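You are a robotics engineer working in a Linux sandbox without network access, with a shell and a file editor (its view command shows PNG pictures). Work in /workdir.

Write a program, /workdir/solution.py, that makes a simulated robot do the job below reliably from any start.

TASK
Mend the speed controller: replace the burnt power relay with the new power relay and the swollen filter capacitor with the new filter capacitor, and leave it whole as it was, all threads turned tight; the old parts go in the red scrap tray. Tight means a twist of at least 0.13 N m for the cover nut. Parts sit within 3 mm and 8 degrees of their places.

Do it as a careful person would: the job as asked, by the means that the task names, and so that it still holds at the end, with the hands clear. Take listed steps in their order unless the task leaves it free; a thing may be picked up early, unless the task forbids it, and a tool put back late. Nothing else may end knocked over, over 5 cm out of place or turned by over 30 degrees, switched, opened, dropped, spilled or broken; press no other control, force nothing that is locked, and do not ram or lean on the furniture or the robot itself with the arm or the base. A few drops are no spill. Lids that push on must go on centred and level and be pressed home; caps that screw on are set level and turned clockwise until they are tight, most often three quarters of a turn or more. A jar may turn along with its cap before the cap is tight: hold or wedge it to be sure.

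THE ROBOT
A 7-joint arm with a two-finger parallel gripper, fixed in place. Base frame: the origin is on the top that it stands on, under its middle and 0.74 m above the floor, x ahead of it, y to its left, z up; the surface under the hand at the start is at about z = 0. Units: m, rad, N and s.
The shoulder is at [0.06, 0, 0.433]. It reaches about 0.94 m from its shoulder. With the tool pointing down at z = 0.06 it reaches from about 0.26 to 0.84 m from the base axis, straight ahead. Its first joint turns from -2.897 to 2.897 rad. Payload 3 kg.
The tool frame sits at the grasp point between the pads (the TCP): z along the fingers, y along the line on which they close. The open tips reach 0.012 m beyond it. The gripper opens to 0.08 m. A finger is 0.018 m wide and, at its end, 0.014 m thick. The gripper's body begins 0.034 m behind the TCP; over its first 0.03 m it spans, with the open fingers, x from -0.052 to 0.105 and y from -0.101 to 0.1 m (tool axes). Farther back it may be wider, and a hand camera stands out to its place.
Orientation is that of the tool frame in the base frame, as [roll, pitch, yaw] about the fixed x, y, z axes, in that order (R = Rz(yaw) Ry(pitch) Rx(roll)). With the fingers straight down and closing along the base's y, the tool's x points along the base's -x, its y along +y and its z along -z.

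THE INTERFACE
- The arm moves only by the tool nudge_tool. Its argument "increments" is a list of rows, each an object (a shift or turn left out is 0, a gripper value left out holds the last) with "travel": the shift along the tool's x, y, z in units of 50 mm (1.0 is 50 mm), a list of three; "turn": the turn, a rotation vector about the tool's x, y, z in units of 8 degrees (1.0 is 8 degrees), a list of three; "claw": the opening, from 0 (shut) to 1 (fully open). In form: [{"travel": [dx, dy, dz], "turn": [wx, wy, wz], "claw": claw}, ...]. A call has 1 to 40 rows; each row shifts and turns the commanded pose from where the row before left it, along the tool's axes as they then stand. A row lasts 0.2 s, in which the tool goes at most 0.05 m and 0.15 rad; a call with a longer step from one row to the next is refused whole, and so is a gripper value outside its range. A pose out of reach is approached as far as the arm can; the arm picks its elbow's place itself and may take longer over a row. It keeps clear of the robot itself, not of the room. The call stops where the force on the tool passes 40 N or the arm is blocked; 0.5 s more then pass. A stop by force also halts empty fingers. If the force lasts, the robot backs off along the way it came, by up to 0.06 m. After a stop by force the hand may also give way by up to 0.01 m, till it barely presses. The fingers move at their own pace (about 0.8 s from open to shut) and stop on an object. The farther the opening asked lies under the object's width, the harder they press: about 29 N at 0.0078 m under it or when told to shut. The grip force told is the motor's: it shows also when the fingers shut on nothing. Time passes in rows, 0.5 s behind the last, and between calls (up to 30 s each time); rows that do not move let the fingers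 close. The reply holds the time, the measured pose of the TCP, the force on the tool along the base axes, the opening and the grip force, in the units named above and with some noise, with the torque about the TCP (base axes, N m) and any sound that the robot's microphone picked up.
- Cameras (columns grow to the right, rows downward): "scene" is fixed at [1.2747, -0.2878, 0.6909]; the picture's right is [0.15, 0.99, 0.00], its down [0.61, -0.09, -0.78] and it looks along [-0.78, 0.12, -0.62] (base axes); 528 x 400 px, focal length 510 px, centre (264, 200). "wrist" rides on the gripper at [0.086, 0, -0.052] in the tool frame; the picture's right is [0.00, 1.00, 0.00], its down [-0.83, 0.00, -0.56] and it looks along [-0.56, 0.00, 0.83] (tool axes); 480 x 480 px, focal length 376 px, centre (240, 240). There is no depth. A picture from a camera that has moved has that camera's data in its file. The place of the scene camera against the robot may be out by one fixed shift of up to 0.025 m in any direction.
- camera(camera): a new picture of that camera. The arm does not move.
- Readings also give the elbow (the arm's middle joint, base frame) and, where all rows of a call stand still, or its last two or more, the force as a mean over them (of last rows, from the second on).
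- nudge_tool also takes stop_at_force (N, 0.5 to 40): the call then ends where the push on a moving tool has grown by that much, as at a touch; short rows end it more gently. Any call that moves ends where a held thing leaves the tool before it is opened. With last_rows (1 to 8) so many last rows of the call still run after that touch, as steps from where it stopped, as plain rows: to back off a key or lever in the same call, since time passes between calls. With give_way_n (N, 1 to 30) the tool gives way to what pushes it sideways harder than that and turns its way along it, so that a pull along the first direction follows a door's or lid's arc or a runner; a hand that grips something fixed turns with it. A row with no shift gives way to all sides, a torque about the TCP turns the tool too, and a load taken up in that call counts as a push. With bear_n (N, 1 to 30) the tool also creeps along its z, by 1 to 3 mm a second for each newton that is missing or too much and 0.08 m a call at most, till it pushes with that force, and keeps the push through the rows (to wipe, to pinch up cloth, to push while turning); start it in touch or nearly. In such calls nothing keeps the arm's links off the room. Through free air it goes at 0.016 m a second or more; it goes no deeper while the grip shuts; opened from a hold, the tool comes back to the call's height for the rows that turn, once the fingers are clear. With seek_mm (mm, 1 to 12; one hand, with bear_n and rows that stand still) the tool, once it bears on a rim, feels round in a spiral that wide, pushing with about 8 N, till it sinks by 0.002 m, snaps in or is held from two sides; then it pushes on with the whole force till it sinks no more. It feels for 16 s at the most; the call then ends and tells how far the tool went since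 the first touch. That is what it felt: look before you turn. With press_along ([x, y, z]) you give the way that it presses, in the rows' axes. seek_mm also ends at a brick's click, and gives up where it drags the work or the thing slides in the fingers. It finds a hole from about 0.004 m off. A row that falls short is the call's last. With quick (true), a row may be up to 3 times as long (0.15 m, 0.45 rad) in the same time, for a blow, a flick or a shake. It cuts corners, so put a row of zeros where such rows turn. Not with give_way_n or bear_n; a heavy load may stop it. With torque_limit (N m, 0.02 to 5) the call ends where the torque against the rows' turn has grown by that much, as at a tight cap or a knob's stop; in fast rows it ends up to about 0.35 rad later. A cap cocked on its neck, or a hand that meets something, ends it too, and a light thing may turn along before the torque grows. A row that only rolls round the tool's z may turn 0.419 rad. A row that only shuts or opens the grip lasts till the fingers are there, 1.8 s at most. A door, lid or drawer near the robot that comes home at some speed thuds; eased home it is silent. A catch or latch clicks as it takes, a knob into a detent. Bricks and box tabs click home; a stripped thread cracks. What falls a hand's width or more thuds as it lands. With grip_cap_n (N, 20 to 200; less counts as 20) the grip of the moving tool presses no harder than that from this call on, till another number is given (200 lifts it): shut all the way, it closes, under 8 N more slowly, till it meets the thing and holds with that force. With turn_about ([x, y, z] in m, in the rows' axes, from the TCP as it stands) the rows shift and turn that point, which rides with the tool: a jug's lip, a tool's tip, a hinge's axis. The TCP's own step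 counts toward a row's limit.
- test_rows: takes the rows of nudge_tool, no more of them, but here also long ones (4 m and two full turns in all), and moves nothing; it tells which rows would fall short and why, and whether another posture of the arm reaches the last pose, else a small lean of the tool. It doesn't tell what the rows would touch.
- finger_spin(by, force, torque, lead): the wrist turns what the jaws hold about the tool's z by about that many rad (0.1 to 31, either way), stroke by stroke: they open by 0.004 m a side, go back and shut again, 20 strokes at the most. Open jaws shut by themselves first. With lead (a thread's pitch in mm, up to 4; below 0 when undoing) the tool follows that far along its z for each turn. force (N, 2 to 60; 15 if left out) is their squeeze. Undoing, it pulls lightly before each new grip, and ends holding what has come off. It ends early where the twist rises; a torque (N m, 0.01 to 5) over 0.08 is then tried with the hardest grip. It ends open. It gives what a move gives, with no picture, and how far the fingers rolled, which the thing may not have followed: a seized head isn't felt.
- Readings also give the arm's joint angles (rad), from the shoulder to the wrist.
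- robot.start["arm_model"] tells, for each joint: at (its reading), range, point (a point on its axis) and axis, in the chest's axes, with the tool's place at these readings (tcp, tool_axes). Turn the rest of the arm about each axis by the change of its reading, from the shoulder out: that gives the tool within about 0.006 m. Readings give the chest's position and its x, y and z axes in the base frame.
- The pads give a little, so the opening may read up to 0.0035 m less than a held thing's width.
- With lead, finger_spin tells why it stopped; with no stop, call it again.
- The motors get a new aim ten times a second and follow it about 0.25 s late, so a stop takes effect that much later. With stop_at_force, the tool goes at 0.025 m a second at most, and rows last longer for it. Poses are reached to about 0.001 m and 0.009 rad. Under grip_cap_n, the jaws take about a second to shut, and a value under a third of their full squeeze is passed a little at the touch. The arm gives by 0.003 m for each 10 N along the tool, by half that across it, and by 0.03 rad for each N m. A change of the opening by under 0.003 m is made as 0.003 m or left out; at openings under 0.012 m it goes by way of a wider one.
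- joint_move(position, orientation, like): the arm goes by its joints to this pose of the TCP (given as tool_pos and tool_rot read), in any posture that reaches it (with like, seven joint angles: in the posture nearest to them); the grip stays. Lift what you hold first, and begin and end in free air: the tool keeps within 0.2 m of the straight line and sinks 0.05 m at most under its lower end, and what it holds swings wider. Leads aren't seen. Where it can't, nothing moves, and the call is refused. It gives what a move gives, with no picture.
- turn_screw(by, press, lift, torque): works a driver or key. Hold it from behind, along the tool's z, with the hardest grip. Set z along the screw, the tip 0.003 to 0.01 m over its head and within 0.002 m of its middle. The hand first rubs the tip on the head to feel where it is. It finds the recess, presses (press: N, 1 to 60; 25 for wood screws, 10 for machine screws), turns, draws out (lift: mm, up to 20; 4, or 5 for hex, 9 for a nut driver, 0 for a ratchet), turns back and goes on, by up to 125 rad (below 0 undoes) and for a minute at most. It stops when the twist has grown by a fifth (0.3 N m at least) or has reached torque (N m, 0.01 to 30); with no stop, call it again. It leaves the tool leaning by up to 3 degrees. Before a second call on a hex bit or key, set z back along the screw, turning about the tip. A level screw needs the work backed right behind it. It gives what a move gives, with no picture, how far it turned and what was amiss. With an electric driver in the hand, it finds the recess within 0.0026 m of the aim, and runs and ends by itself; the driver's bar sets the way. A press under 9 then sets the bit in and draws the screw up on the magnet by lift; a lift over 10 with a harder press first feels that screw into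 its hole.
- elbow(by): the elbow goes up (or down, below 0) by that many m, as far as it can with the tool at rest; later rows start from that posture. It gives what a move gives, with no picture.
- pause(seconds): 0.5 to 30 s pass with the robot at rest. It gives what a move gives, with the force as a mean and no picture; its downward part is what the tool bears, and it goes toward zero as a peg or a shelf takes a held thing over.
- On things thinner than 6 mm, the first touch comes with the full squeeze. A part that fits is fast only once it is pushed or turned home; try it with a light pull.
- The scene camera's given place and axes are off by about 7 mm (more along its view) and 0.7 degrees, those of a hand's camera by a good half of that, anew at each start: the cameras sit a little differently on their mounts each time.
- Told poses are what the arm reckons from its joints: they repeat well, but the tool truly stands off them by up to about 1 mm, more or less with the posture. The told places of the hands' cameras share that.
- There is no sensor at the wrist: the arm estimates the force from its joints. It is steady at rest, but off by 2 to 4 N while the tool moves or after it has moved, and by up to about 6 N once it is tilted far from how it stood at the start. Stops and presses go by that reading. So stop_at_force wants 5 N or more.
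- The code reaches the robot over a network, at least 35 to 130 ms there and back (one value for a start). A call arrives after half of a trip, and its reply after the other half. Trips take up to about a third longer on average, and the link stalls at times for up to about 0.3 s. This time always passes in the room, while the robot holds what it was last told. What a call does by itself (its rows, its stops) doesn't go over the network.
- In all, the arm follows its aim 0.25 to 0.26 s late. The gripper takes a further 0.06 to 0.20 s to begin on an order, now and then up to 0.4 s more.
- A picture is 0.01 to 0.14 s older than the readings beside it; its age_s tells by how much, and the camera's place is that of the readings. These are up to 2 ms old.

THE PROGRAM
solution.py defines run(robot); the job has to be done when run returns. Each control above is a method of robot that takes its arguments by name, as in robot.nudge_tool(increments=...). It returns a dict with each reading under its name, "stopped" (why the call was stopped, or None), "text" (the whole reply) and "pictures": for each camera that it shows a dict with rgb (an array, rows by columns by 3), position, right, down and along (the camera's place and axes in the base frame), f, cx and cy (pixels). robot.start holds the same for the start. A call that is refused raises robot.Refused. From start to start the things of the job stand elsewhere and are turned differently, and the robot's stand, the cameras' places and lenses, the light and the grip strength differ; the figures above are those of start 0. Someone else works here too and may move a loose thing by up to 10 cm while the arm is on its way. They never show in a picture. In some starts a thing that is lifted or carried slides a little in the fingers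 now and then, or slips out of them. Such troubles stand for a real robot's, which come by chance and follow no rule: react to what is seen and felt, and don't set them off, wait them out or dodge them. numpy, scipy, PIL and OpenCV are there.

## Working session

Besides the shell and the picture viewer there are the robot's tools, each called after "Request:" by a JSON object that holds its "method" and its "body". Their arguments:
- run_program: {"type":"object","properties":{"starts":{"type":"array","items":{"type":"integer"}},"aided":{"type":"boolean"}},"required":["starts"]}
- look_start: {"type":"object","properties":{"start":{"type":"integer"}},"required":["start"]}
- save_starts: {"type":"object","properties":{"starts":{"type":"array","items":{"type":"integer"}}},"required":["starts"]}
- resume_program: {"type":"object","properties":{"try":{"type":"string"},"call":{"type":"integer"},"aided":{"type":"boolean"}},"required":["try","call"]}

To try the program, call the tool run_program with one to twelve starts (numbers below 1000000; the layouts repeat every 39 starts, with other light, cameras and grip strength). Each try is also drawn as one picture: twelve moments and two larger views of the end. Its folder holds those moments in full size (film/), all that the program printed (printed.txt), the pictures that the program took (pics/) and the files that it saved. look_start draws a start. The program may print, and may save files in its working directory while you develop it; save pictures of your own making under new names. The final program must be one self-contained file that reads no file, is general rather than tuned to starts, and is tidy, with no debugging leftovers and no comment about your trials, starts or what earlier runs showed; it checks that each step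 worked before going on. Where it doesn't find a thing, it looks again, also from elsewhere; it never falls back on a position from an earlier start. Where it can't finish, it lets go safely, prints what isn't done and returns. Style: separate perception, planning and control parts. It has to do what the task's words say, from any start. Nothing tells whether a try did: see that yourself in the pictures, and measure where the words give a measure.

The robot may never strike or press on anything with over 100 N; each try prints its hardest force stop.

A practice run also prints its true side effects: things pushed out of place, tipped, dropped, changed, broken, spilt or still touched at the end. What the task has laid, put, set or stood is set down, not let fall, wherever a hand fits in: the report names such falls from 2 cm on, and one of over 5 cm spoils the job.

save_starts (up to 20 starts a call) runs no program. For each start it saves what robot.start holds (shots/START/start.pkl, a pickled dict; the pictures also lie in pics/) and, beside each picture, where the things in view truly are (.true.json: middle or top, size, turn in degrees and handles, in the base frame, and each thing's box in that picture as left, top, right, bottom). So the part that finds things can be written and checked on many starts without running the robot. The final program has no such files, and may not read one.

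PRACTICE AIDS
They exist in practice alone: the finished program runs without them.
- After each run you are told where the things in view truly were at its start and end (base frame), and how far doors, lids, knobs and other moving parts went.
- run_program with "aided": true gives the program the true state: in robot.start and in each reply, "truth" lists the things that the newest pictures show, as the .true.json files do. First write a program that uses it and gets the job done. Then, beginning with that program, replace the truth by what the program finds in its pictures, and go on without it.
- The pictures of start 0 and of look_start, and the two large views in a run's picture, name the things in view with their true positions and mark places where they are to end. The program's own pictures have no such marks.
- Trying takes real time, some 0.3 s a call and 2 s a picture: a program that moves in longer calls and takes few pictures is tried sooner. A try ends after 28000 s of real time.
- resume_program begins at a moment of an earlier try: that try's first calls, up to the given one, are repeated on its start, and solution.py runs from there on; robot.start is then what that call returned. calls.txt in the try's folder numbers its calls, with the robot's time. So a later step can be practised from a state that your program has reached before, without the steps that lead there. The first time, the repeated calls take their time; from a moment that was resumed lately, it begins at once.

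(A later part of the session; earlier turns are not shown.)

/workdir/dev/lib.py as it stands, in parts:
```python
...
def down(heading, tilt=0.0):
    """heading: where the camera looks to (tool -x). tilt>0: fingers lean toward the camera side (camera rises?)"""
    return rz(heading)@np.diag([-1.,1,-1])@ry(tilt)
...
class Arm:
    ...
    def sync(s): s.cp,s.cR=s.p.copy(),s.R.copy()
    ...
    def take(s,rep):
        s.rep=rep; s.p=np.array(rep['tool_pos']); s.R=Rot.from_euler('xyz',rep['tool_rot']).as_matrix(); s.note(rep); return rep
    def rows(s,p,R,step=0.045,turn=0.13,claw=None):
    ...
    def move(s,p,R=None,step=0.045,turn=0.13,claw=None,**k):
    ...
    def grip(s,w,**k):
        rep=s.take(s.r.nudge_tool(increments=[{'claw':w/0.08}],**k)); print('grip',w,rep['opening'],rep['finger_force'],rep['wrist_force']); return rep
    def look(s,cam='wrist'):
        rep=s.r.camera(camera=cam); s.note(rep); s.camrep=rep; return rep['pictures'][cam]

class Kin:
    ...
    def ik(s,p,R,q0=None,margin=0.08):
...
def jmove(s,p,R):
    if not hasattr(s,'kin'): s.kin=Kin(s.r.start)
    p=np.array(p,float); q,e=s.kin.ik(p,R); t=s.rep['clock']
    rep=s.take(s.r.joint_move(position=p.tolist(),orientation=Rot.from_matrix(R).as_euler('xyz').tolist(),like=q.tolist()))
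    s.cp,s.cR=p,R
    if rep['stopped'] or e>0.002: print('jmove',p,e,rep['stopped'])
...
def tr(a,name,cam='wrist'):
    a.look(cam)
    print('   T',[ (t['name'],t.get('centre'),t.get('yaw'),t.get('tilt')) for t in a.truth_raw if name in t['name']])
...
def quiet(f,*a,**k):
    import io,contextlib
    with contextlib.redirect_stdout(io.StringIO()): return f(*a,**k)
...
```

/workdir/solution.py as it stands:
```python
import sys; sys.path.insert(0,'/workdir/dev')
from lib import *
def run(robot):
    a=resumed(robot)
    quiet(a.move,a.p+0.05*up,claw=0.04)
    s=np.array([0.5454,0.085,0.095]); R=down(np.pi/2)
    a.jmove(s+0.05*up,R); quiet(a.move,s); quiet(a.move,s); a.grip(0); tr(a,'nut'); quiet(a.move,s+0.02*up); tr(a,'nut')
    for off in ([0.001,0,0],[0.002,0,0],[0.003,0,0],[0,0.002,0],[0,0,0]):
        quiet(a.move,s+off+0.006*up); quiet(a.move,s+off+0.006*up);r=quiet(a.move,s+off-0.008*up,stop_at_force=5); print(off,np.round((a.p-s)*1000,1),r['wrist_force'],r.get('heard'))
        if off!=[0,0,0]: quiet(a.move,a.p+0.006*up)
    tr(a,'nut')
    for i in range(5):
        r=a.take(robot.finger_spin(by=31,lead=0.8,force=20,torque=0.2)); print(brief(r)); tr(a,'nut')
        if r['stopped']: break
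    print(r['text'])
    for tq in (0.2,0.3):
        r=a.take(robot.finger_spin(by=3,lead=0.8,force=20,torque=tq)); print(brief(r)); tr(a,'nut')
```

Request:
{"method": "resume_program", "body": {"try": "014_start27", "call": 195, "aided": true}}

```text
start 27: the program ran to its end; ended at 569 s after 34 calls; force stops 2, the hardest at 40 N; side effects: mend base is still touched; picture: runs/015_start27/film.png
truly, at the start (base frame, m): vented cover middle [0.61, 0.085, 0.055], turned 180.0 degrees; cover nut middle [0.674, 0.085, 0.083], turned -180.0 degrees; cover nut middle [0.546, 0.085, 0.083], turned -180.0 degrees; new power relay middle [0.734, 0.107, 0.018], turned 67.0 degrees; new filter capacitor middle [0.426, 0.166, 0.019], turned -108.0 degrees; red scrap tray top [0.42, 0.05, 0.012], turned 0.0 degrees; speed controller base middle [0.61, 0.085, 0.045], turned 180.0 degrees; repair jig middle [0.61, 0.095, 0.006], turned 180.0 degrees; scrap tray middle [0.42, 0.05, 0.019], turned 180.0 degrees
truly, at the end (base frame, m): vented cover middle [0.609, 0.085, 0.055], turned 180.0 degrees; cover nut middle [0.458, 0.054, 0.019], turned -92.0 degrees; new power relay middle [0.516, 0.275, 0.014], turned -148.0 degrees; new filter capacitor middle [0.425, 0.168, 0.019], turned 126.0 degrees; speed controller base middle [0.609, 0.085, 0.045], turned 180.0 degrees; repair jig middle [0.61, 0.095, 0.006], turned -180.0 degrees; scrap tray middle [0.427, 0.051, 0.019], turned 179.0 degrees; speed controller leaflet middle [0.595, -0.214, 0.133], turned 178.0 degrees; yellow bench cloth middle [0.245, -0.188, 0.024], its own corners [[0.273, -0.252, 0.002], [0.185, -0.257, 0.021], [0.171, -0.129, 0.014], [0.356, -0.253, 0.001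]], 17% lying open
grip 0 0.0 18.8 [1.3, 0.2, -2.7]
   T [('cover nut', [0.458, 0.054, 0.019], -92.0, 0)]
   T [('cover nut', [0.458, 0.054, 0.019], -92.0, 0)]
[0.001, 0, 0] [ 1.1  0.1 -0.1] [2.2, 0.4, 0.3] None
[0.002, 0, 0] [ 1.4  0.6 -0.1] [1.4, 0.1, -1.3] None
[0.003, 0, 0] [ 1.7 -0.4  1.1] [1.2, 0.5, 0.0] None
[0, 0.002, 0] [0.4 1.7 0. ] [0.0, 0.3, -0.4] None
[0, 0, 0] [ 0.1 -0.1 -0.2] [1.7, 0.0, -0.6] None
   T [('cover nut', [0.458, 0.054, 0.019], -92.0, 0)]
{'stopped': 'the jaws are shut, and hold nothing', 'clock': 564.5, 'tool_pos': [0.5456, 0.0848, 0.0948], 'wrist_force': [1.3, -0.1, -1.0], 'mean force': [1.32, 0.05, -1.01], 'ft_torque': [0.0, 0.08, -0.03], 'opening': 0.0, 'stops so far': '2, the hardest at 40 N', 'fingers rolled': 0.0, 'strokes': 0}
   T [('cover nut', [0.458, 0.054, 0.019], -92.0, 0)]
clock: 564.5
tool_pos: [0.5456, 0.0848, 0.0948]
tool_rot: [-3.14, 0.0, -1.571]
wrist_force: [1.3, -0.1, -1.0]
mean force: [1.32, 0.05, -1.01]
ft_torque: [0.0, 0.08, -0.03]
opening: 0.0
finger_force: 0.0
joint angles: [0.143, 0.559, 0.021, 2.354, -0.054, 0.227, -1.358]
elbow: [0.2948, 0.0361, 0.6571]
chest position: [-0.0001, -0.0001, 0.433]
chest axes: [[1.0, 0.0, 0.0], [0.0, 1.0, 0.0], [0.0, 0.0, 1.0]]
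stops so far: 2, the hardest at 40 N
fingers rolled: 0.0
strokes: 0
stopped: the jaws are shut, and hold nothing
{'stopped': 'the jaws are shut, and hold nothing', 'clock': 566.6, 'tool_pos': [0.5456, 0.0848, 0.0948], 'wrist_force': [1.4, 0.1, -1.0], 'mean force': [1.37, -0.04, -1.07], 'ft_torque': [-0.01, 0.09, -0.03], 'opening': 0.0, 'stops so far': '2, the hardest at 40 N', 'fingers rolled': 0.0, 'strokes': 0}
   T [('cover nut', [0.458, 0.054, 0.019], -92.0, 0)]
{'stopped': 'the jaws are shut, and hold nothing', 'clock': 568.7, 'tool_pos': [0.5456, 0.0848, 0.0948], 'wrist_force': [1.4, 0.1, -0.9], 'mean force': [1.38, -0.03, -1.04], 'ft_torque': [-0.02, 0.08, -0.03], 'opening': 0.0, 'stops so far': '2, the hardest at 40 N', 'fingers rolled': 0.0, 'strokes': 0}
   T [('cover nut', [0.458, 0.054, 0.019], -92.0, 0)]
```

```bash
cd /workdir; d=$(ls -d runs/* | tail -1); head -14 $d/printed.txt | cut -c1-400
```

```text
grip 0 0.0 18.8 [1.3, 0.2, -2.7]
   T [('cover nut', [0.458, 0.054, 0.019], -92.0, 0)]
   T [('cover nut', [0.458, 0.054, 0.019], -92.0, 0)]
[0.001, 0, 0] [ 1.1  0.1 -0.1] [2.2, 0.4, 0.3] None
[0.002, 0, 0] [ 1.4  0.6 -0.1] [1.4, 0.1, -1.3] None
[0.003, 0, 0] [ 1.7 -0.4  1.1] [1.2, 0.5, 0.0] None
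[0, 0.002, 0] [0.4 1.7 0. ] [0.0, 0.3, -0.4] None
[0, 0, 0] [ 0.1 -0.1 -0.2] [1.7, 0.0, -0.6] None
   T [('cover nut', [0.458, 0.054, 0.019], -92.0, 0)]
{'stopped': 'the jaws are shut, and hold nothing', 'clock': 564.5, 'tool_pos': [0.5456, 0.0848, 0.0948], 'wrist_force': [1.3, -0.1, -1.0], 'mean force': [1.32, 0.05, -1.01], 'ft_torque': [0.0, 0.08, -0.03], 'opening': 0.0, 'stops so far': '2, the hardest at 40 N', 'fingers rolled': 0.0, 'strokes': 0}
   T [('cover nut', [0.458, 0.054, 0.019], -92.0, 0)]
clock: 564.5
tool_pos: [0.5456, 0.0848, 0.0948]
tool_rot: [-3.14, 0.0, -1.571]
```

```bash
cd /workdir; tail -1 runs/015_start27/calls.txt; python3 - <<'E'
s=open('solution.py').read()
old=s[s.index("    s=np.array"):s.index("    for off")]
new='''    n=np.array([0.458,0.054,0.0255]); R=down(0)
    a.jmove(n+0.13*up,R); quiet(a.move,n+0.03*up,claw=0.032); tr(a,'nut'); quiet(a.move,n); quiet(a.move,n); a.grip(0); a.look(); quiet(a.move,n+0.13*up)
    s=np.array([0.5454,0.085,0.095]); R=down(np.pi/2)
    a.jmove(s+0.05*up,R);quiet(a.move,s+0.02*up); tr(a,'nut')
'''
open('solution.py','w').write(s.replace(old,new).replace("    print(r['text'])\n",""))
E
```

```text
229 568.7 s camera
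```

Request:
{"method": "resume_program", "body": {"try": "015_start27", "call": 222, "aided": true}}

```text
start 27: the program ran to its end; ended at 759 s after 40 calls; force stops 1, the hardest at 40 N; side effects: none; picture: runs/016_start27/film.png
truly, at the start (base frame, m): vented cover middle [0.61, 0.085, 0.055], turned 180.0 degrees; cover nut middle [0.674, 0.085, 0.083], turned -180.0 degrees; cover nut middle [0.546, 0.085, 0.083], turned -180.0 degrees; new power relay middle [0.734, 0.107, 0.018], turned 67.0 degrees; new filter capacitor middle [0.426, 0.166, 0.019], turned -108.0 degrees; red scrap tray top [0.42, 0.05, 0.012], turned 0.0 degrees; speed controller base middle [0.61, 0.085, 0.045], turned 180.0 degrees; repair jig middle [0.61, 0.095, 0.006], turned 180.0 degrees; scrap tray middle [0.42, 0.05, 0.019], turned 180.0 degrees
truly, at the end (base frame, m): vented cover middle [0.61, 0.085, 0.055], turned 180.0 degrees; cover nut middle [0.546, 0.085, 0.083], turned -35.0 degrees; cover nut middle [0.407, 0.05, 0.019], turned -22.0 degrees; new power relay middle [0.516, 0.275, 0.014], turned -148.0 degrees; new filter capacitor middle [0.425, 0.168, 0.019], turned 126.0 degrees; burnt power relay middle [0.39, 0.023, 0.026], turned 90.0 degrees; swollen filter capacitor middle [0.433, 0.024, 0.029], turned 90.0 degrees; red scrap tray top [0.427, 0.051, 0.012], turned -1.0 degrees; speed controller base middle [0.61, 0.085, 0.045], turned 180.0 degrees; repair jig middle [0.61, 0.095, 0.006], turned -180.0 degrees; scrap tray middle [0.427, 0.051, 0.019], turned 179.0 degrees; speed controller leaflet middle [0.595, -0.214, 0.133], turned 178.0 degrees; yellow bench cloth middle [0.245, -0.188, 0.024], its own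 corners [[0.273, -0.252, 0.002], [0.185, -0.257, 0.021], [0.171, -0.129, 0.014], [0.356, -0.253, 0.001]], 17% lying open
   T [('cover nut', [0.458, 0.054, 0.019], -92.0, 0), ('cover nut', [0.407, 0.051, 0.019], -22.0, 0)]
grip 0 0.0213 25.5 [1.6, -0.1, -0.5]
   T [('cover nut', [0.545, 0.085, 0.108], -2.0, 0)]
[0.001, 0, 0] [0.2 0.4 0. ] [1.3, -0.2, -0.4] None
[0.002, 0, 0] [ 1.2  0.  -0.1] [-0.6, 2.8, -0.3] None
[0.003, 0, 0] [ 1.4 -0.1 -0.6] [-5.5, 1.0, -2.5] None
[0, 0.002, 0] [ 1.2  1.1 -0.4] [-2.3, -2.2, 0.9] None
[0, 0, 0] [ 1.2  0.9 -0.3] [2.2, -0.2, -0.8] None
   T [('cover nut', [0.546, 0.086, 0.088], -7.0, 0)]
{'stopped': None, 'clock': 653.1, 'tool_pos': [0.5465, 0.0856, 0.0922], 'wrist_force': [0.6, 1.0, 0.1], 'mean force': [0.56, 1.05, 0.1], 'ft_torque': [-0.19, -0.08, 0.08], 'opening': 0.0331, 'stops so far': '2, the hardest at 40 N', 'fingers rolled': 19.548, 'strokes': 7}
   T [('cover nut', [0.546, 0.085, 0.085], -49.0, 0), ('cover nut', [0.407, 0.051, 0.019], -22.0, 0)]
{'stopped': 'the twist at the wrist rose to the torque asked for', 'clock': 729.7, 'tool_pos': [0.5467, 0.085, 0.0903], 'wrist_force': [0.5, 0.2, -0.4], 'mean force': [0.73, 0.03, -0.46], 'ft_torque': [-0.04, -0.01, 0.06], 'opening': 0.0338, 'stops so far': '2, the hardest at 40 N', 'fingers rolled': 18.012, 'strokes': 8}
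   T [('cover nut', [0.546, 0.085, 0.083], -33.0, 0)]
{'stopped': 'the twist at the wrist rose to the torque asked for', 'clock': 741.5, 'tool_pos': [0.5466, 0.0849, 0.0902], 'wrist_force': [0.7, -0.1, -0.2], 'mean force': [0.65, -0.11, -0.15], 'ft_torque': [-0.05, -0.03, -0.16], 'opening': 0.0331, 'stops so far': '2, the hardest at 40 N', 'fingers rolled': 0.035, 'strokes': 2}
   T [('cover nut', [0.546, 0.085, 0.083], -34.0, 0)]
{'stopped': None, 'clock': 759.2, 'tool_pos': [0.546, 0.085, 0.0899], 'wrist_force': [1.4, -0.6, -1.0], 'mean force': [1.32, -0.49, -0.96], 'ft_torque': [0.1, 0.15, -0.08], 'opening': 0.0331, 'stops so far': '2, the hardest at 40 N', 'fingers rolled': 3.002, 'strokes': 2}
   T [('cover nut', [0.546, 0.085, 0.083], -35.0, 0), ('cover nut', [0.407, 0.05, 0.019], -22.0, 0)]
```

```bash
cd /workdir; d=$(ls -d runs/* | tail -1); head -10 $d/printed.txt | cut -c1-400
```

```text
   T [('cover nut', [0.458, 0.054, 0.019], -92.0, 0), ('cover nut', [0.407, 0.051, 0.019], -22.0, 0)]
grip 0 0.0213 25.5 [1.6, -0.1, -0.5]
   T [('cover nut', [0.545, 0.085, 0.108], -2.0, 0)]
[0.001, 0, 0] [0.2 0.4 0. ] [1.3, -0.2, -0.4] None
[0.002, 0, 0] [ 1.2  0.  -0.1] [-0.6, 2.8, -0.3] None
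[0.003, 0, 0] [ 1.4 -0.1 -0.6] [-5.5, 1.0, -2.5] None
[0, 0.002, 0] [ 1.2  1.1 -0.4] [-2.3, -2.2, 0.9] None
[0, 0, 0] [ 1.2  0.9 -0.3] [2.2, -0.2, -0.8] None
   T [('cover nut', [0.546, 0.086, 0.088], -7.0, 0)]
{'stopped': None, 'clock': 653.1, 'tool_pos': [0.5465, 0.0856, 0.0922], 'wrist_force': [0.6, 1.0, 0.1], 'mean force': [0.56, 1.05, 0.1], 'ft_torque': [-0.19, -0.08, 0.08], 'opening': 0.0331, 'stops so far': '2, the hardest at 40 N', 'fingers rolled': 19.548, 'strokes': 7}
```

```bash
cd /workdir; cat > dev/reach.py <<'E'
import sys; sys.path.insert(0,'dev')
from lib import *
import json
for i in range(39):
    s=pickle.load(open(f'shots/{i}/start.pkl','rb')); k=Kin(s)
    t=json.load(open(f'shots/{i}/pics/000_scene.true.json'))['things']
    n=max([np.array(x['centre']) for x in t if x['name']=='cover nut'],key=lambda p:np.hypot(*p[:2]))
    b=np.arctan2(n[1],n[0]); o=''
    for z in (0.0895,0.12,0.17):
        n[2]=z; q,e=k.ik(n,down(b),margin=0.0); o+=f' z{z} e{e*1000:.1f} q4 {q[3]:.2f}'
    d=np.hypot(*(n-k.pt[0])[:2])
    if d>0.76: print(i,k.pt[0].round(3),round(d,3),o, np.round(np.linalg.norm(np.diff(np.vstack([k.pt,k.p0]),axis=0),axis=1),4))
E
python3 dev/reach.py
```

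```text
1 [0.06  0.    0.433] 0.805  z0.0895 e16.4 q4 0.43 z0.12 e5.5 q4 0.57 z0.17 e0.0 q4 0.53 [0.     0.316  0.0825 0.3928 0.     0.1386 0.1   ]
8 [ 0.06  -0.     0.433] 0.814  z0.0895 e22.8 q4 0.30 z0.12 e17.9 q4 0.30 z0.17 e11.3 q4 0.40 [0.     0.3161 0.0825 0.3928 0.     0.1386 0.1   ]
9 [ 0.06  -0.     0.433] 0.814  z0.0895 e22.9 q4 0.30 z0.12 e18.0 q4 0.30 z0.17 e11.4 q4 0.40 [0.     0.3161 0.0824 0.3927 0.     0.1385 0.1   ]
12 [ 0.06  -0.     0.433] 0.805  z0.0895 e16.7 q4 0.44 z0.12 e5.6 q4 0.58 z0.17 e0.0 q4 0.53 [0.     0.3161 0.0825 0.3928 0.     0.1385 0.1   ]
13 [0.06  0.    0.433] 0.825  z0.0895 e33.8 q4 0.30 z0.12 e29.0 q4 0.30 z0.17 e23.7 q4 0.30 [0.     0.316  0.0824 0.3928 0.     0.1386 0.1   ]
18 [0.06  0.    0.433] 0.805  z0.0895 e10.7 q4 0.17 z0.12 e5.6 q4 0.58 z0.17 e0.0 q4 0.52 [0.     0.316  0.0825 0.3928 0.     0.1384 0.1   ]
21 [0.06  0.    0.433] 0.814  z0.0895 e22.7 q4 0.30 z0.12 e19.6 q4 0.36 z0.17 e11.1 q4 0.40 [0.     0.316  0.0825 0.3927 0.     0.1386 0.1   ]
22 [ 0.06  -0.     0.433] 0.782  z0.0895 e0.0 q4 0.83 z0.12 e0.0 q4 0.91 z0.17 e0.0 q4 0.98 [0.     0.3161 0.0825 0.3927 0.     0.1386 0.1   ]
23 [0.06  0.    0.433] 0.805  z0.0895 e12.0 q4 0.26 z0.12 e5.7 q4 0.58 z0.17 e0.0 q4 0.52 [0.     0.316  0.0825 0.3927 0.     0.1385 0.1   ]
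24 [0.06  0.    0.433] 0.801  z0.0895 e6.7 q4 0.64 z0.12 e1.3 q4 0.47 z0.17 e0.0 q4 0.68 [0.     0.316  0.0825 0.3927 0.     0.1386 0.1   ]
28 [ 0.06  -0.     0.433] 0.792  z0.0895 e0.0 q4 0.61 z0.12 e0.0 q4 0.75 z0.17 e0.0 q4 0.85 [0.     0.316  0.0825 0.3927 0.     0.1385 0.1   ]
29 [ 0.06  -0.     0.433] 0.782  z0.0895 e0.0 q4 0.83 z0.12 e0.0 q4 0.91 z0.17 e0.0 q4 0.98 [0.     0.3161 0.0825 0.3928 0.     0.1386 0.1   ]
36 [0.06  0.    0.433] 0.799  z0.0895 e5.1 q4 0.57 z0.12 e0.0 q4 0.52 z0.17 e0.0 q4 0.72 [0.     0.3161 0.0825 0.3927 0.     0.1386 0.1   ]
```

```bash
cd /workdir; cat > solution.py <<'E'
import sys; sys.path.insert(0,'/workdir/dev')
from lib import *
def T(r,n): return [(t['centre'],t['yaw']) for t in r['truth'] if n in t['name']]
def strokes(a,c,b,lean,half,total,z0,step):
    def pose(h,z):
        R=down(h,-lean); return np.array([c[0],c[1],z])-R[:,2]*0.0065,R
    def arc(h0,h1,z0,z1,**k):
        n=int(np.ceil(abs(h1-h0)/step)); rows=[]; p,R=a.cp,a.cR
        for i in range(1,n+1):
            pn,Rn=pose(h0+(h1-h0)*i/n,z0+(z1-z0)*i/n)
            rv=Rot.from_matrix(R.T@Rn).as_rotvec(); tv=R.T@(pn-p)
            if lean==0: rv[:2]=0; tv[:]=0
            rows.append({'travel':(tv/0.05).tolist(),'turn':(rv/D(8)).tolist()}); p,R=p+R@tv,R@Rot.from_rotvec(rv).as_matrix()
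        r=a.take(a.r.nudge_tool(increments=rows,**k)); a.cp,a.cR=p,R
        return r
    done=0;z=z0
    p,R=pose(b-half,z); a.jmove(p+0.04*up,R); quiet(a.move,p,claw=0.034)
    while done<total:
        quiet(a.grip,0); r=arc(b-half,b+half,z,z); done+=2*half; 
        print(round(done,1),r['clock'],np.round((a.p-a.cp)*1000,1),r['wrist_force'],r['ft_torque'],r['opening'],np.round(r['joint angles'],2),r['stopped'],r.get('heard'))
        if done>=total: break
        z=z0+min(0.005,done/6.28*0.0008)
        quiet(a.grip,0.032); r=arc(b+half,b-half,z,z); quiet(a.move,*pose(b-half,z)) if lean==0 else 0
    tr(a,'nut')
    r=a.move(a.cp+0.012*up,stop_at_force=5); tr(a,'nut')
def run(robot):
    a=Arm(robot)
    n=[0.746,0.135]; b=np.arctan2(n[1],n[0]-0.06)
    strokes(a,n,b+0.785,0,2.2,43,0.083,0.4)
    quiet(a.move,a.cp+0.04*up); d=np.array([0.7,0.23,0.0215]); a.jmove(d+0.11*up,down(1.57)); quiet(a.move,d); quiet(a.grip,0.04); quiet(a.move,d+0.12*up)
    n=[0.874,0.135]; b=np.arctan2(n[1],n[0]-0.06)
    strokes(a,n,b,D(22),0.9,43,0.0855,0.145)
E
```

```text
(no output)
```

Request:
{"method": "run_program", "body": {"starts": [13], "aided": true}}

```text
start 13: the program ran to its end; ended at 321 s after 156 calls; force stops 3, the hardest at 40 N; side effects: none; picture: runs/017_start13/film.png
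truly, at the start (base frame, m): vented cover middle [0.81, 0.135, 0.055], turned 180.0 degrees; cover nut middle [0.874, 0.135, 0.083], turned -180.0 degrees; cover nut middle [0.746, 0.135, 0.083], turned -180.0 degrees; new power relay middle [0.654, 0.188, 0.018], turned 175.0 degrees; new filter capacitor middle [0.605, 0.211, 0.023], turned 180.0 degrees; red scrap tray top [0.62, 0.1, 0.012], turned 0.0 degrees; scrap tray middle [0.62, 0.1, 0.019], turned 180.0 degrees
truly, at the end (base frame, m): vented cover middle [0.808, 0.134, 0.055], turned -180.0 degrees; cover nut middle [0.942, 0.136, 0.019], turned 115.0 degrees; cover nut middle [0.696, 0.228, 0.015], turned -155.0 degrees; new power relay middle [0.653, 0.187, 0.018], turned 175.0 degrees; new filter capacitor middle [0.604, 0.21, 0.023], turned 180.0 degrees; speed controller base middle [0.808, 0.134, 0.045], turned -180.0 degrees; repair jig middle [0.808, 0.144, 0.006], turned 180.0 degrees; scrap tray middle [0.618, 0.099, 0.019], turned 180.0 degrees; speed controller leaflet middle [0.799, -0.147, 0.133], turned 174.0 degrees
7.4, -2.6, -0.9] [-0.23, 0.24, 0.09] 0.0208 [-0.13  1.43  0.53  0.8  -0.25  0.78 -1.  ] None None
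16.2 180.1 [-1.5 -2.3  1. ] [11.3, -3.3, -2.1] [-0.13, 0.18, 0.15] 0.0206 [-0.14  1.42  0.52  0.82 -0.23  0.77 -1.  ] None None
18.0 189.4 [-2.  -2.9  0.8] [6.9, -4.0, -1.8] [-0.28, -0.02, -0.12] 0.0208 [-0.13  1.41  0.51  0.82 -0.22  0.77 -1.01] None None
19.8 198.6 [-2.2 -3.5  1. ] [9.8, -5.8, -1.5] [-0.14, 0.18, 0.12] 0.0206 [-0.13  1.41  0.5   0.83 -0.21  0.76 -1.01] None None
21.6 207.8 [-2.6 -3.5  1.3] [10.4, -4.8, -0.7] [-0.2, -0.04, -0.01] 0.0206 [-0.13  1.4   0.49  0.84 -0.2   0.75 -1.  ] None None
23.4 217.4 [-3.2 -4.3  1. ] [9.7, -6.0, -0.6] [-0.15, 0.15, -0.1] 0.0208 [-0.13  1.39  0.48  0.85 -0.19  0.75 -1.01] None None
25.2 226.9 [-2.5 -3.3  2.2] [13.4, -4.0, -1.7] [-0.14, 0.1, -0.02] 0.0206 [-0.12  1.39  0.48  0.84 -0.18  0.76 -1.02] None None
27.0 236.3 [-3.4 -5.1  1.1] [9.1, -5.2, -1.1] [-0.42, -0.22, 0.08] 0.0206 [-0.13  1.39  0.47  0.86 -0.18  0.75 -1.02] None None
28.8 245.7 [-4.1 -5.6  1.3] [11.9, -5.3, -1.2] [-0.29, 0.13, 0.05] 0.0206 [-0.13  1.38  0.46  0.87 -0.17  0.74 -1.01] None None
30.6 254.9 [-4.3 -6.   1.9] [11.2, -6.1, -0.8] [-0.29, 0.28, -0.05] 0.0208 [-0.13  1.38  0.46  0.87 -0.17  0.74 -1.01] None None
32.4 264.4 [-4.4 -5.7  2. ] [8.4, -6.1, -1.7] [-0.37, -0.26, -0.07] 0.0206 [-0.13  1.37  0.46  0.88 -0.17  0.74 -1.02] None None
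34.2 274.5 [-4.8 -7.   1. ] [10.9, -6.1, -1.2] [-0.22, 0.23, -0.11] 0.0204 [-0.13  1.37  0.46  0.87 -0.16  0.75 -1.02] None None
36.0 283.7 [-5.3 -7.   2.1] [10.1, -6.2, -1.7] [-0.3, 0.04, -0.08] 0.0206 [-0.13  1.36  0.46  0.9  -0.16  0.72 -1.02] None None
37.8 293.5 [-9.1  0.3  1.3] [-0.4, 1.5, 0.4] [-0.19, 0.02, 0.01] 0.0206 [-0.13  1.36  0.46  0.91 -0.16  0.73 -1.02] None None
39.6 302.0 [-9.9 -1.3  0.1] [0.0, 1.0, -0.5] [-0.16, 0.02, 0.09] 0.0 [-0.13  1.35  0.47  0.92 -0.16  0.73 -1.03] None None
41.4 310.8 [-10.1  -1.1   0.6] [-0.6, 0.8, -1.5] [-0.31, -0.09, 0.09] 0.0 [-0.13  1.35  0.46  0.93 -0.16  0.72 -1.02] None None
43.2 319.9 [-10.7  -1.5   0.1] [-0.4, -0.4, -1.5] [-0.07, 0.08, 0.16] 0.0 [-0.13  1.34  0.46  0.94 -0.16  0.72 -1.02] None None
   T [('cover nut', [0.942, 0.136, 0.019], 115.0, 90), ('cover nut', [0.696, 0.228, 0.015], -155.0, 0)]
move [0.8728 0.1329 0.1085] err [-10.5  -1.    1. ] rot [ 0.25 -0.12 -0.17] F [-0.2, 1.2, -2.0] o 0.0 None {'stops so far': '3, the hardest at 40 N'}
   T [('cover nut', [0.942, 0.136, 0.019], 115.0, 90), ('cover nut', [0.696, 0.228, 0.015], -155.0, 0)]
```

```bash
cd /workdir; d=$(ls -d runs/* | tail -1); head -24 $d/printed.txt | cut -c1-250
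```

```text
4.4 8.8 [ 0.9 -0.2  0.1] [-0.2, 0.1, -0.8] [-0.15, 0.09, 0.03] 0.0 [-0.37  1.14  0.73  1.46 -0.88  0.89 -2.55] None None
8.8 17.5 [-0.7 -0.5  0. ] [-8.9, -0.9, -0.2] [-0.31, 0.03, 0.04] 0.0207 [-0.37  1.16  0.72  1.45 -0.9   0.88 -2.54] None None
13.2 26.5 [-0.4 -0.3 -0.3] [-7.3, -0.8, 0.6] [0.1, 0.03, 0.17] 0.021 [-0.37  1.16  0.72  1.45 -0.91  0.88 -2.54] None None
17.6 35.6 [-0.6 -0.5  0.5] [-5.4, 2.0, -1.1] [-0.32, 0.03, -0.13] 0.0208 [-0.38  1.16  0.73  1.45 -0.91  0.89 -2.54] None None
22.0 44.8 [-0.4 -0.6  0.7] [-5.8, -0.7, 1.0] [-0.16, 0.0, 0.05] 0.0206 [-0.37  1.16  0.72  1.45 -0.9   0.88 -2.54] None None
26.4 53.6 [-0.7 -0.5  0.6] [-9.3, 0.0, 2.5] [-0.17, 0.12, 0.11] 0.0208 [-0.37  1.16  0.72  1.45 -0.9   0.89 -2.54] None None
30.8 62.4 [-0.1 -0.5  0.1] [-5.7, 1.6, -1.5] [-0.1, -0.02, 0.06] 0.0207 [-0.37  1.16  0.73  1.45 -0.9   0.89 -2.54] None None
35.2 71.2 [-0.5 -0.4  0.5] [-5.2, -0.4, 1.5] [-0.13, 0.33, 0.15] 0.0208 [-0.37  1.15  0.72  1.46 -0.9   0.88 -2.54] None None
39.6 80.0 [-0.5 -0.5  0.8] [-7.1, -1.1, 2.8] [0.19, 0.07, 0.04] 0.0206 [-0.36  1.14  0.7   1.46 -0.88  0.87 -2.56] None None
44.0 88.8 [ 0.1 -0.6 -0.2] [-5.7, 0.9, -0.5] [-0.07, 0.03, 0.07] 0.021 [-0.36  1.15  0.71  1.45 -0.88  0.88 -2.56] None None
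   T [('cover nut', [0.874, 0.135, 0.083], -180.0, 0), ('cover nut', [0.747, 0.135, 0.088], -62.0, 0)]
move [0.746  0.135  0.1065] err [ 0.4 -1.1  0.2] rot [ 0.21 -0.06 -0.07] F [-0.8, 0.0, -2.0] o 0.021 None {'stops so far': '1, the hardest at 40 N'}
   T [('cover nut', [0.874, 0.135, 0.083], -180.0, 0), ('cover nut', [0.747, 0.134, 0.1], -63.0, 0)]
1.8 106.6 [-0.3 -1.8  1. ] [-4.8, -3.3, 0.7] [-0.37, 0.27, 0.07] 0.0206 [-0.18  1.48  0.68  0.76 -0.44  0.82 -0.94] None None
3.6 115.3 [-0.  -1.2  0.7] [2.3, -0.1, -0.6] [-0.34, 0.09, -0.04] 0.021 [-0.17  1.49  0.66  0.74 -0.42  0.83 -0.96] None None
5.4 123.7 [-0.1 -0.5  1. ] [8.7, 0.0, -0.6] [-0.49, 0.31, 0.04] 0.0206 [-0.17  1.48  0.66  0.76 -0.41  0.82 -0.96] None None
7.2 132.9 [-0.  -0.6  0.4] [7.1, -1.4, -0.3] [-0.17, 0.15, 0.09] 0.0208 [-0.16  1.47  0.63  0.76 -0.37  0.81 -0.97] None None
9.0 142.3 [-0.8 -1.3  1.2] [7.9, -3.3, -1.3] [-0.17, 0.29, 0.14] 0.0206 [-0.15  1.45  0.6   0.78 -0.33  0.8  -0.98] None None
10.8 151.9 [-1.  -1.8  0.8] [8.2, -1.9, 0.2] [-0.42, 0.18, 0.07] 0.0208 [-0.15  1.44  0.57  0.79 -0.3   0.79 -0.99] None None
12.6 161.8 [-0.8 -1.7  1.2] [8.5, -1.2, -1.9] [-0.18, 0.22, 0.05] 0.0206 [-0.14  1.44  0.55  0.79 -0.27  0.79 -1.  ] None None
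14.4 170.6 [-1.5 -2.1  0.8] [7.4, -2.6, -0.9] [-0.23, 0.24, 0.09] 0.0208 [-0.13  1.43  0.53  0.8  -0.25  0.78 -1.  ] None None
16.2 180.1 [-1.5 -2.3  1. ] [11.3, -3.3, -2.1] [-0.13, 0.18, 0.15] 0.0206 [-0.14  1.42  0.52  0.82 -0.23  0.77 -1.  ] None None
18.0 189.4 [-2.  -2.9  0.8] [6.9, -4.0, -1.8] [-0.28, -0.02, -0.12] 0.0208 [-0.13  1.41  0.51  0.82 -0.22  0.77 -1.01] None None
19.8 198.6 [-2.2 -3.5  1. ] [9.8, -5.8, -1.5] [-0.14, 0.18, 0.12] 0.0206 [-0.13  1.41  0.5   0.83 -0.21  0.76 -1.01] None None
```

```bash
cd /workdir; cat > solution.py <<'E'
import sys; sys.path.insert(0,'/workdir/dev')
from lib import *
def T(r,n): return [(t['centre'],t['yaw']) for t in r['truth'] if n in t['name']]
def test(a,c,b,lean,z,k):
    def pose(h):
        R=down(h,-lean); return np.array([c[0],c[1],z])-R[:,2]*0.0065,R
    def to(h,step=0.1,**kw):
        r=quiet(a.move,*pose(h),turn=step,**kw); hh=np.arctan2(-a.R[1,0],-a.R[0,0])
        return f"{hh-b:.2f}:{r['ft_torque'][2]:+.2f}"+('!' if r['stopped'] else '')+(r.get('heard') or '')
    def yaw(): a.look(); return [t['yaw'] for t in a.truth_raw if 'nut' in t['name'] and abs(t['centre'][0]-c[0])<0.01]
    p,R=pose(b); a.jmove(p+0.04*up,R); quiet(a.grip,0.034); quiet(a.move,p); 
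    print('free',[to(b-0.1*i) for i in range(1,5)],[to(b-0.4+0.1*i) for i in range(1,5)],yaw())
    a.grip(0); print('undo',[to(b+0.1*i) for i in range(1,6)],yaw())
    print('do',[to(b+0.5-0.1*i) for i in range(1,11)],yaw(),a.rep['wrist_force'])
    print('undo',to(b),yaw())
    for lim in (0.1,0.15,0.2):
        to(b+0.3); to(b+0.25); print('lim',lim,to(b-0.6,step=0.04,torque_limit=lim),yaw(),a.rep['stopped'])
    to(b); quiet(a.grip,0.034); to(b+0.05); to(b)
    for tq in (0.2,0.2,0.25):
        r=a.take(a.r.finger_spin(by=0.7,force=20,torque=tq)); a.sync(); print(r['stopped'],r['fingers rolled'],r['strokes'],r['tool_rot'],r['tool_pos'],r.get('heard'),yaw()); to(b)
    quiet(a.move,p+0.05*up)
def run(robot):
    a=Arm(robot)
    n=[0.746,0.135]; b=np.arctan2(n[1],n[0]-0.06)
    test(a,n,b,0,0.083,0)
    n=[0.874,0.135]; b=np.arctan2(n[1],n[0]-0.06)
    test(a,n,b,D(20),0.0855,1)
E
```

```text
(no output)
```

Request:
{"method": "run_program", "body": {"starts": [13,52], "aided": true}}

```text
start 13: the program ran to its end; ended at 177 s after 116 calls; force stops 0; side effects: none; picture: runs/018_start13/film.png
truly, at the start (base frame, m): vented cover middle [0.81, 0.135, 0.055], turned 180.0 degrees; cover nut middle [0.874, 0.135, 0.083], turned -180.0 degrees; cover nut middle [0.746, 0.135, 0.083], turned -180.0 degrees; new power relay middle [0.654, 0.188, 0.018], turned 175.0 degrees; new filter capacitor middle [0.605, 0.211, 0.023], turned 180.0 degrees; red scrap tray top [0.62, 0.1, 0.012], turned 0.0 degrees; scrap tray middle [0.62, 0.1, 0.019], turned 180.0 degrees
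truly, at the end (base frame, m): vented cover middle [0.81, 0.135, 0.055], turned -180.0 degrees; cover nut middle [0.874, 0.135, 0.083], turned 161.0 degrees; new filter capacitor middle [0.605, 0.211, 0.023], turned 180.0 degrees; speed controller base middle [0.81, 0.135, 0.045], turned -180.0 degrees; repair jig middle [0.81, 0.145, 0.006], turned 180.0 degrees; scrap tray middle [0.62, 0.1, 0.019], turned 180.0 degrees; speed controller leaflet middle [0.799, -0.147, 0.133], turned 174.0 degrees
free ['-0.10:+0.03', '-0.20:+0.13', '-0.30:+0.00', '-0.40:+0.02'] ['-0.30:-0.01', '-0.20:+0.00', '-0.10:+0.09', '0.00:+0.21'] [-180.0]
grip 0 0.0208 44.9 [-0.4, 0.2, -0.4]
undo ['0.10:+0.10', '0.20:+0.03', '0.30:+0.17', '0.40:+0.03', '0.50:+0.05'] [-152.0]
do ['0.40:-0.01', '0.30:-0.07', '0.20:-0.08', '0.10:-0.04', '0.00:+0.10', '-0.10:-0.09', '-0.20:+0.07', '-0.30:+0.04', '-0.39:+0.17', '-0.50:+0.12'] [150.0] [-1.9, 0.0, 0.3]
undo 0.00:+0.00 [178.0]
lim 0.1 0.10:-0.02! [-176.0] stopped in row 5: the torque grew by the amount asked; the commanded pose is now the measured one
lim 0.15 -0.46:-0.11! [151.0] stopped in row 20: the torque grew by the amount asked; the commanded pose is now the measured one
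lim 0.2 -0.34:+0.07! [158.0] stopped in row 17: the torque grew by the amount asked; the commanded pose is now the measured one
the twist at the wrist rose to the torque asked for 0.244 2 [-3.142, 0.0, 3.032] [0.7464, 0.135, 0.0896] None [159.0]
the twist at the wrist rose to the torque asked for 0.297 2 [-3.141, 0.002, 2.955] [0.7463, 0.1348, 0.0896] None [154.0]
None 0.698 1 [-3.141, 0.003, 2.632] [0.7464, 0.1347, 0.0896] None [152.0]
free ['-0.10:+0.22', '-0.20:+0.06', '-0.30:+0.02', '-0.40:+0.19'] ['-0.30:+0.12', '-0.20:+0.03', '-0.10:+0.06', '-0.00:+0.08'] [-180.0]
grip 0 0.0206 45.0 [-0.7, 0.1, 3.5]
undo ['0.10:+0.13', '0.20:+0.06', '0.30:+0.04', '0.41:+0.01', '0.50:+0.17'] [-152.0]
do ['0.40:+0.08', '0.30:+0.15', '0.20:+0.10', '0.10:+0.08', '0.00:-0.02', '-0.09:+0.21', '-0.20:-0.01', '-0.30:+0.16', '-0.40:+0.13', '-0.49:+0.14'] [150.0] [-2.7, 1.0, 1.8]
undo -0.00:+0.06 [176.0]
lim 0.1 -0.01:-0.01! [176.0] stopped in row 8: the torque grew by the amount asked; the commanded pose is now the measured one
lim 0.15 -0.01:+0.08! [176.0] stopped in row 9: the torque grew by the amount asked; the commanded pose is now the measured one
lim 0.2 0.12:+0.18! [-177.0] stopped in row 4: the torque grew by the amount asked; the commanded pose is now the measured one
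the twist at the wrist rose to the torque asked for 0.035 2 [3.122, 0.342, -3.072] [0.8718, 0.1347, 0.0933] None [169.0]
the twist at the wrist rose to the torque asked for 0.14 2 [3.056, 0.34, 3.014] [0.872, 0.1348, 0.094] None [160.0]
the twist at the wrist rose to the torque asked for 0.14 2 [3.068, 0.342, 3.059] [0.8721, 0.1348, 0.0936] None [161.0]

start 52: the program ran to its end; ended at 168 s after 116 calls; force stops 1, the hardest at 40 N; side effects: none; picture: runs/018_start52/film.png
truly, at the start (base frame, m): vented cover middle [0.81, 0.135, 0.055], turned 180.0 degrees; cover nut middle [0.874, 0.135, 0.083], turned -180.0 degrees; cover nut middle [0.746, 0.135, 0.083], turned -180.0 degrees; new power relay middle [0.654, 0.188, 0.018], turned 175.0 degrees; new filter capacitor middle [0.605, 0.211, 0.023], turned 180.0 degrees; red scrap tray top [0.62, 0.1, 0.012], turned 0.0 degrees; scrap tray middle [0.62, 0.1, 0.019], turned 180.0 degrees; yellow bench cloth middle [0.445, -0.138, 0.024], its own corners [[0.473, -0.202, 0.002], [0.385, -0.207, 0.021], [0.371, -0.079, 0.014], [0.556, -0.203, 0.001]], 17% lying open; speed controller leaflet middle [0.799, -0.147, 0.133], turned 174.0 degrees
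truly, at the end (base frame, m): vented cover middle [0.81, 0.135, 0.055], turned 180.0 degrees; cover nut middle [0.874, 0.135, 0.083], turned 155.0 degrees; cover nut middle [0.746, 0.135, 0.083], turned 155.0 degrees; new power relay middle [0.654, 0.188, 0.018], turned 175.0 degrees; new filter capacitor middle [0.605, 0.211, 0.023], turned 180.0 degrees; red scrap tray top [0.62, 0.1, 0.012], turned 0.0 degrees; speed controller base middle [0.81, 0.135, 0.045], turned 180.0 degrees; repair jig middle [0.81, 0.145, 0.006], turned 180.0 degrees; scrap tray middle [0.62, 0.1, 0.019], turned 180.0 degrees; speed controller leaflet middle [0.799, -0.147, 0.133], turned 174.0 degrees
free ['-0.10:+0.06', '-0.20:+0.08', '-0.30:+0.00', '-0.40:-0.01'] ['-0.30:+0.07', '-0.20:-0.02', '-0.10:+0.10', '0.00:-0.01'] [-180.0]
grip 0 0.0209 30.2 [1.0, -3.0, 2.5]
undo ['0.10:+0.06', '0.20:+0.04', '0.30:+0.12', '0.40:+0.07', '0.50:+0.00'] [-153.0]
do ['0.40:+0.09', '0.30:+0.00', '0.20:-0.08', '0.10:-0.05', '0.00:+0.12', '-0.10:+0.04', '-0.20:+0.00', '-0.30:+0.12', '-0.39:+0.26', '-0.49:+0.20'] [150.0] [1.8, -0.8, 0.7]
undo 0.00:-0.06 [176.0]
lim 0.1 0.21:-0.01! [-172.0] stopped in row 3: the torque grew by the amount asked; the commanded pose is now the measured one
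lim 0.15 0.05:-0.01! [179.0] stopped in row 7: the torque grew by the amount asked; the commanded pose is now the measured one
lim 0.2 -0.48:-0.07! [149.0] stopped in row 21: the torque grew by the amount asked; the commanded pose is now the measured one
the twist at the wrist rose to the torque asked for 0.157 2 [3.141, 0.003, 2.979] [0.7459, 0.1347, 0.0892] None [156.0]
None 0.698 1 [3.141, 0.003, 2.644] [0.7459, 0.1347, 0.0893] None [155.0]
None 0.698 1 [3.142, -0.002, 2.634] [0.7459, 0.1346, 0.0901] None [155.0]
free ['-0.10:+0.07', '-0.20:-0.09', '-0.30:+0.10', '-0.40:+0.12'] ['-0.30:+0.10', '-0.20:+0.09', '-0.10:+0.12', '0.00:+0.05'] [180.0]
grip 0 0.0209 30.0 [0.7, -2.2, 4.0]
undo ['0.10:+0.07', '0.20:-0.06', '0.31:+0.04', '0.40:+0.00', '0.50:+0.00'] [-154.0]
do ['0.40:+0.11', '0.30:+0.05', '0.20:-0.09', '0.10:-0.06', '0.00:-0.11', '-0.10:+0.04', '-0.19:+0.11', '-0.29:+0.25', '-0.39:+0.16', '-0.49:+0.20'] [149.0] [3.7, -3.5, 5.0]
undo 0.00:+0.18 [175.0]
lim 0.1 -0.19:+0.02! [164.0] stopped in row 13: the torque grew by the amount asked; the commanded pose is now the measured one
lim 0.15 0.15:+0.01! [-176.0] stopped in row 4: the torque grew by the amount asked; the commanded pose is now the measured one
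lim 0.2 -0.03:+0.05! [173.0] stopped in row 8: the torque grew by the amount asked; the commanded pose is now the measured one
the twist at the wrist rose to the torque asked for 0.017 2 [3.123, 0.344, -3.079] [0.8726, 0.1343, 0.0923] None [168.0]
the twist at the wrist rose to the torque asked for 0.035 2 [3.1, 0.349, -3.135] [0.8715, 0.1343, 0.0922] None [165.0]
the twist at the wrist rose to the torque asked for 0.017 2 [3.024, 0.325, 2.903] [0.8713, 0.1346, 0.094] None [155.0]
```

```bash
cd /workdir; ls -la --time-style=full-iso runs/018*/printed.txt runs/019*/printed.txt runs/018*/solution.py runs/019*/solution.py solution.py
```

```text
-rw-r--r-- 1 agent agent 2346 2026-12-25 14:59:06.019029591 +0000 runs/018_start13/printed.txt
-rw-r--r-- 1 agent agent 1574 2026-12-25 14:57:04.782973875 +0000 runs/018_start13/solution.py
-rw-r--r-- 1 agent agent 2298 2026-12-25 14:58:53.479029062 +0000 runs/018_start52/printed.txt
-rw-r--r-- 1 agent agent 1574 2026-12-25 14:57:04.580666510 +0000 runs/018_start52/solution.py
-rw-r--r-- 1 agent agent 1574 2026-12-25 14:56:57.519989410 +0000 solution.pyls: cannot access 'runs/019*/printed.txt': No such file or directory
ls: cannot access 'runs/019*/solution.py': No such file or directory
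```

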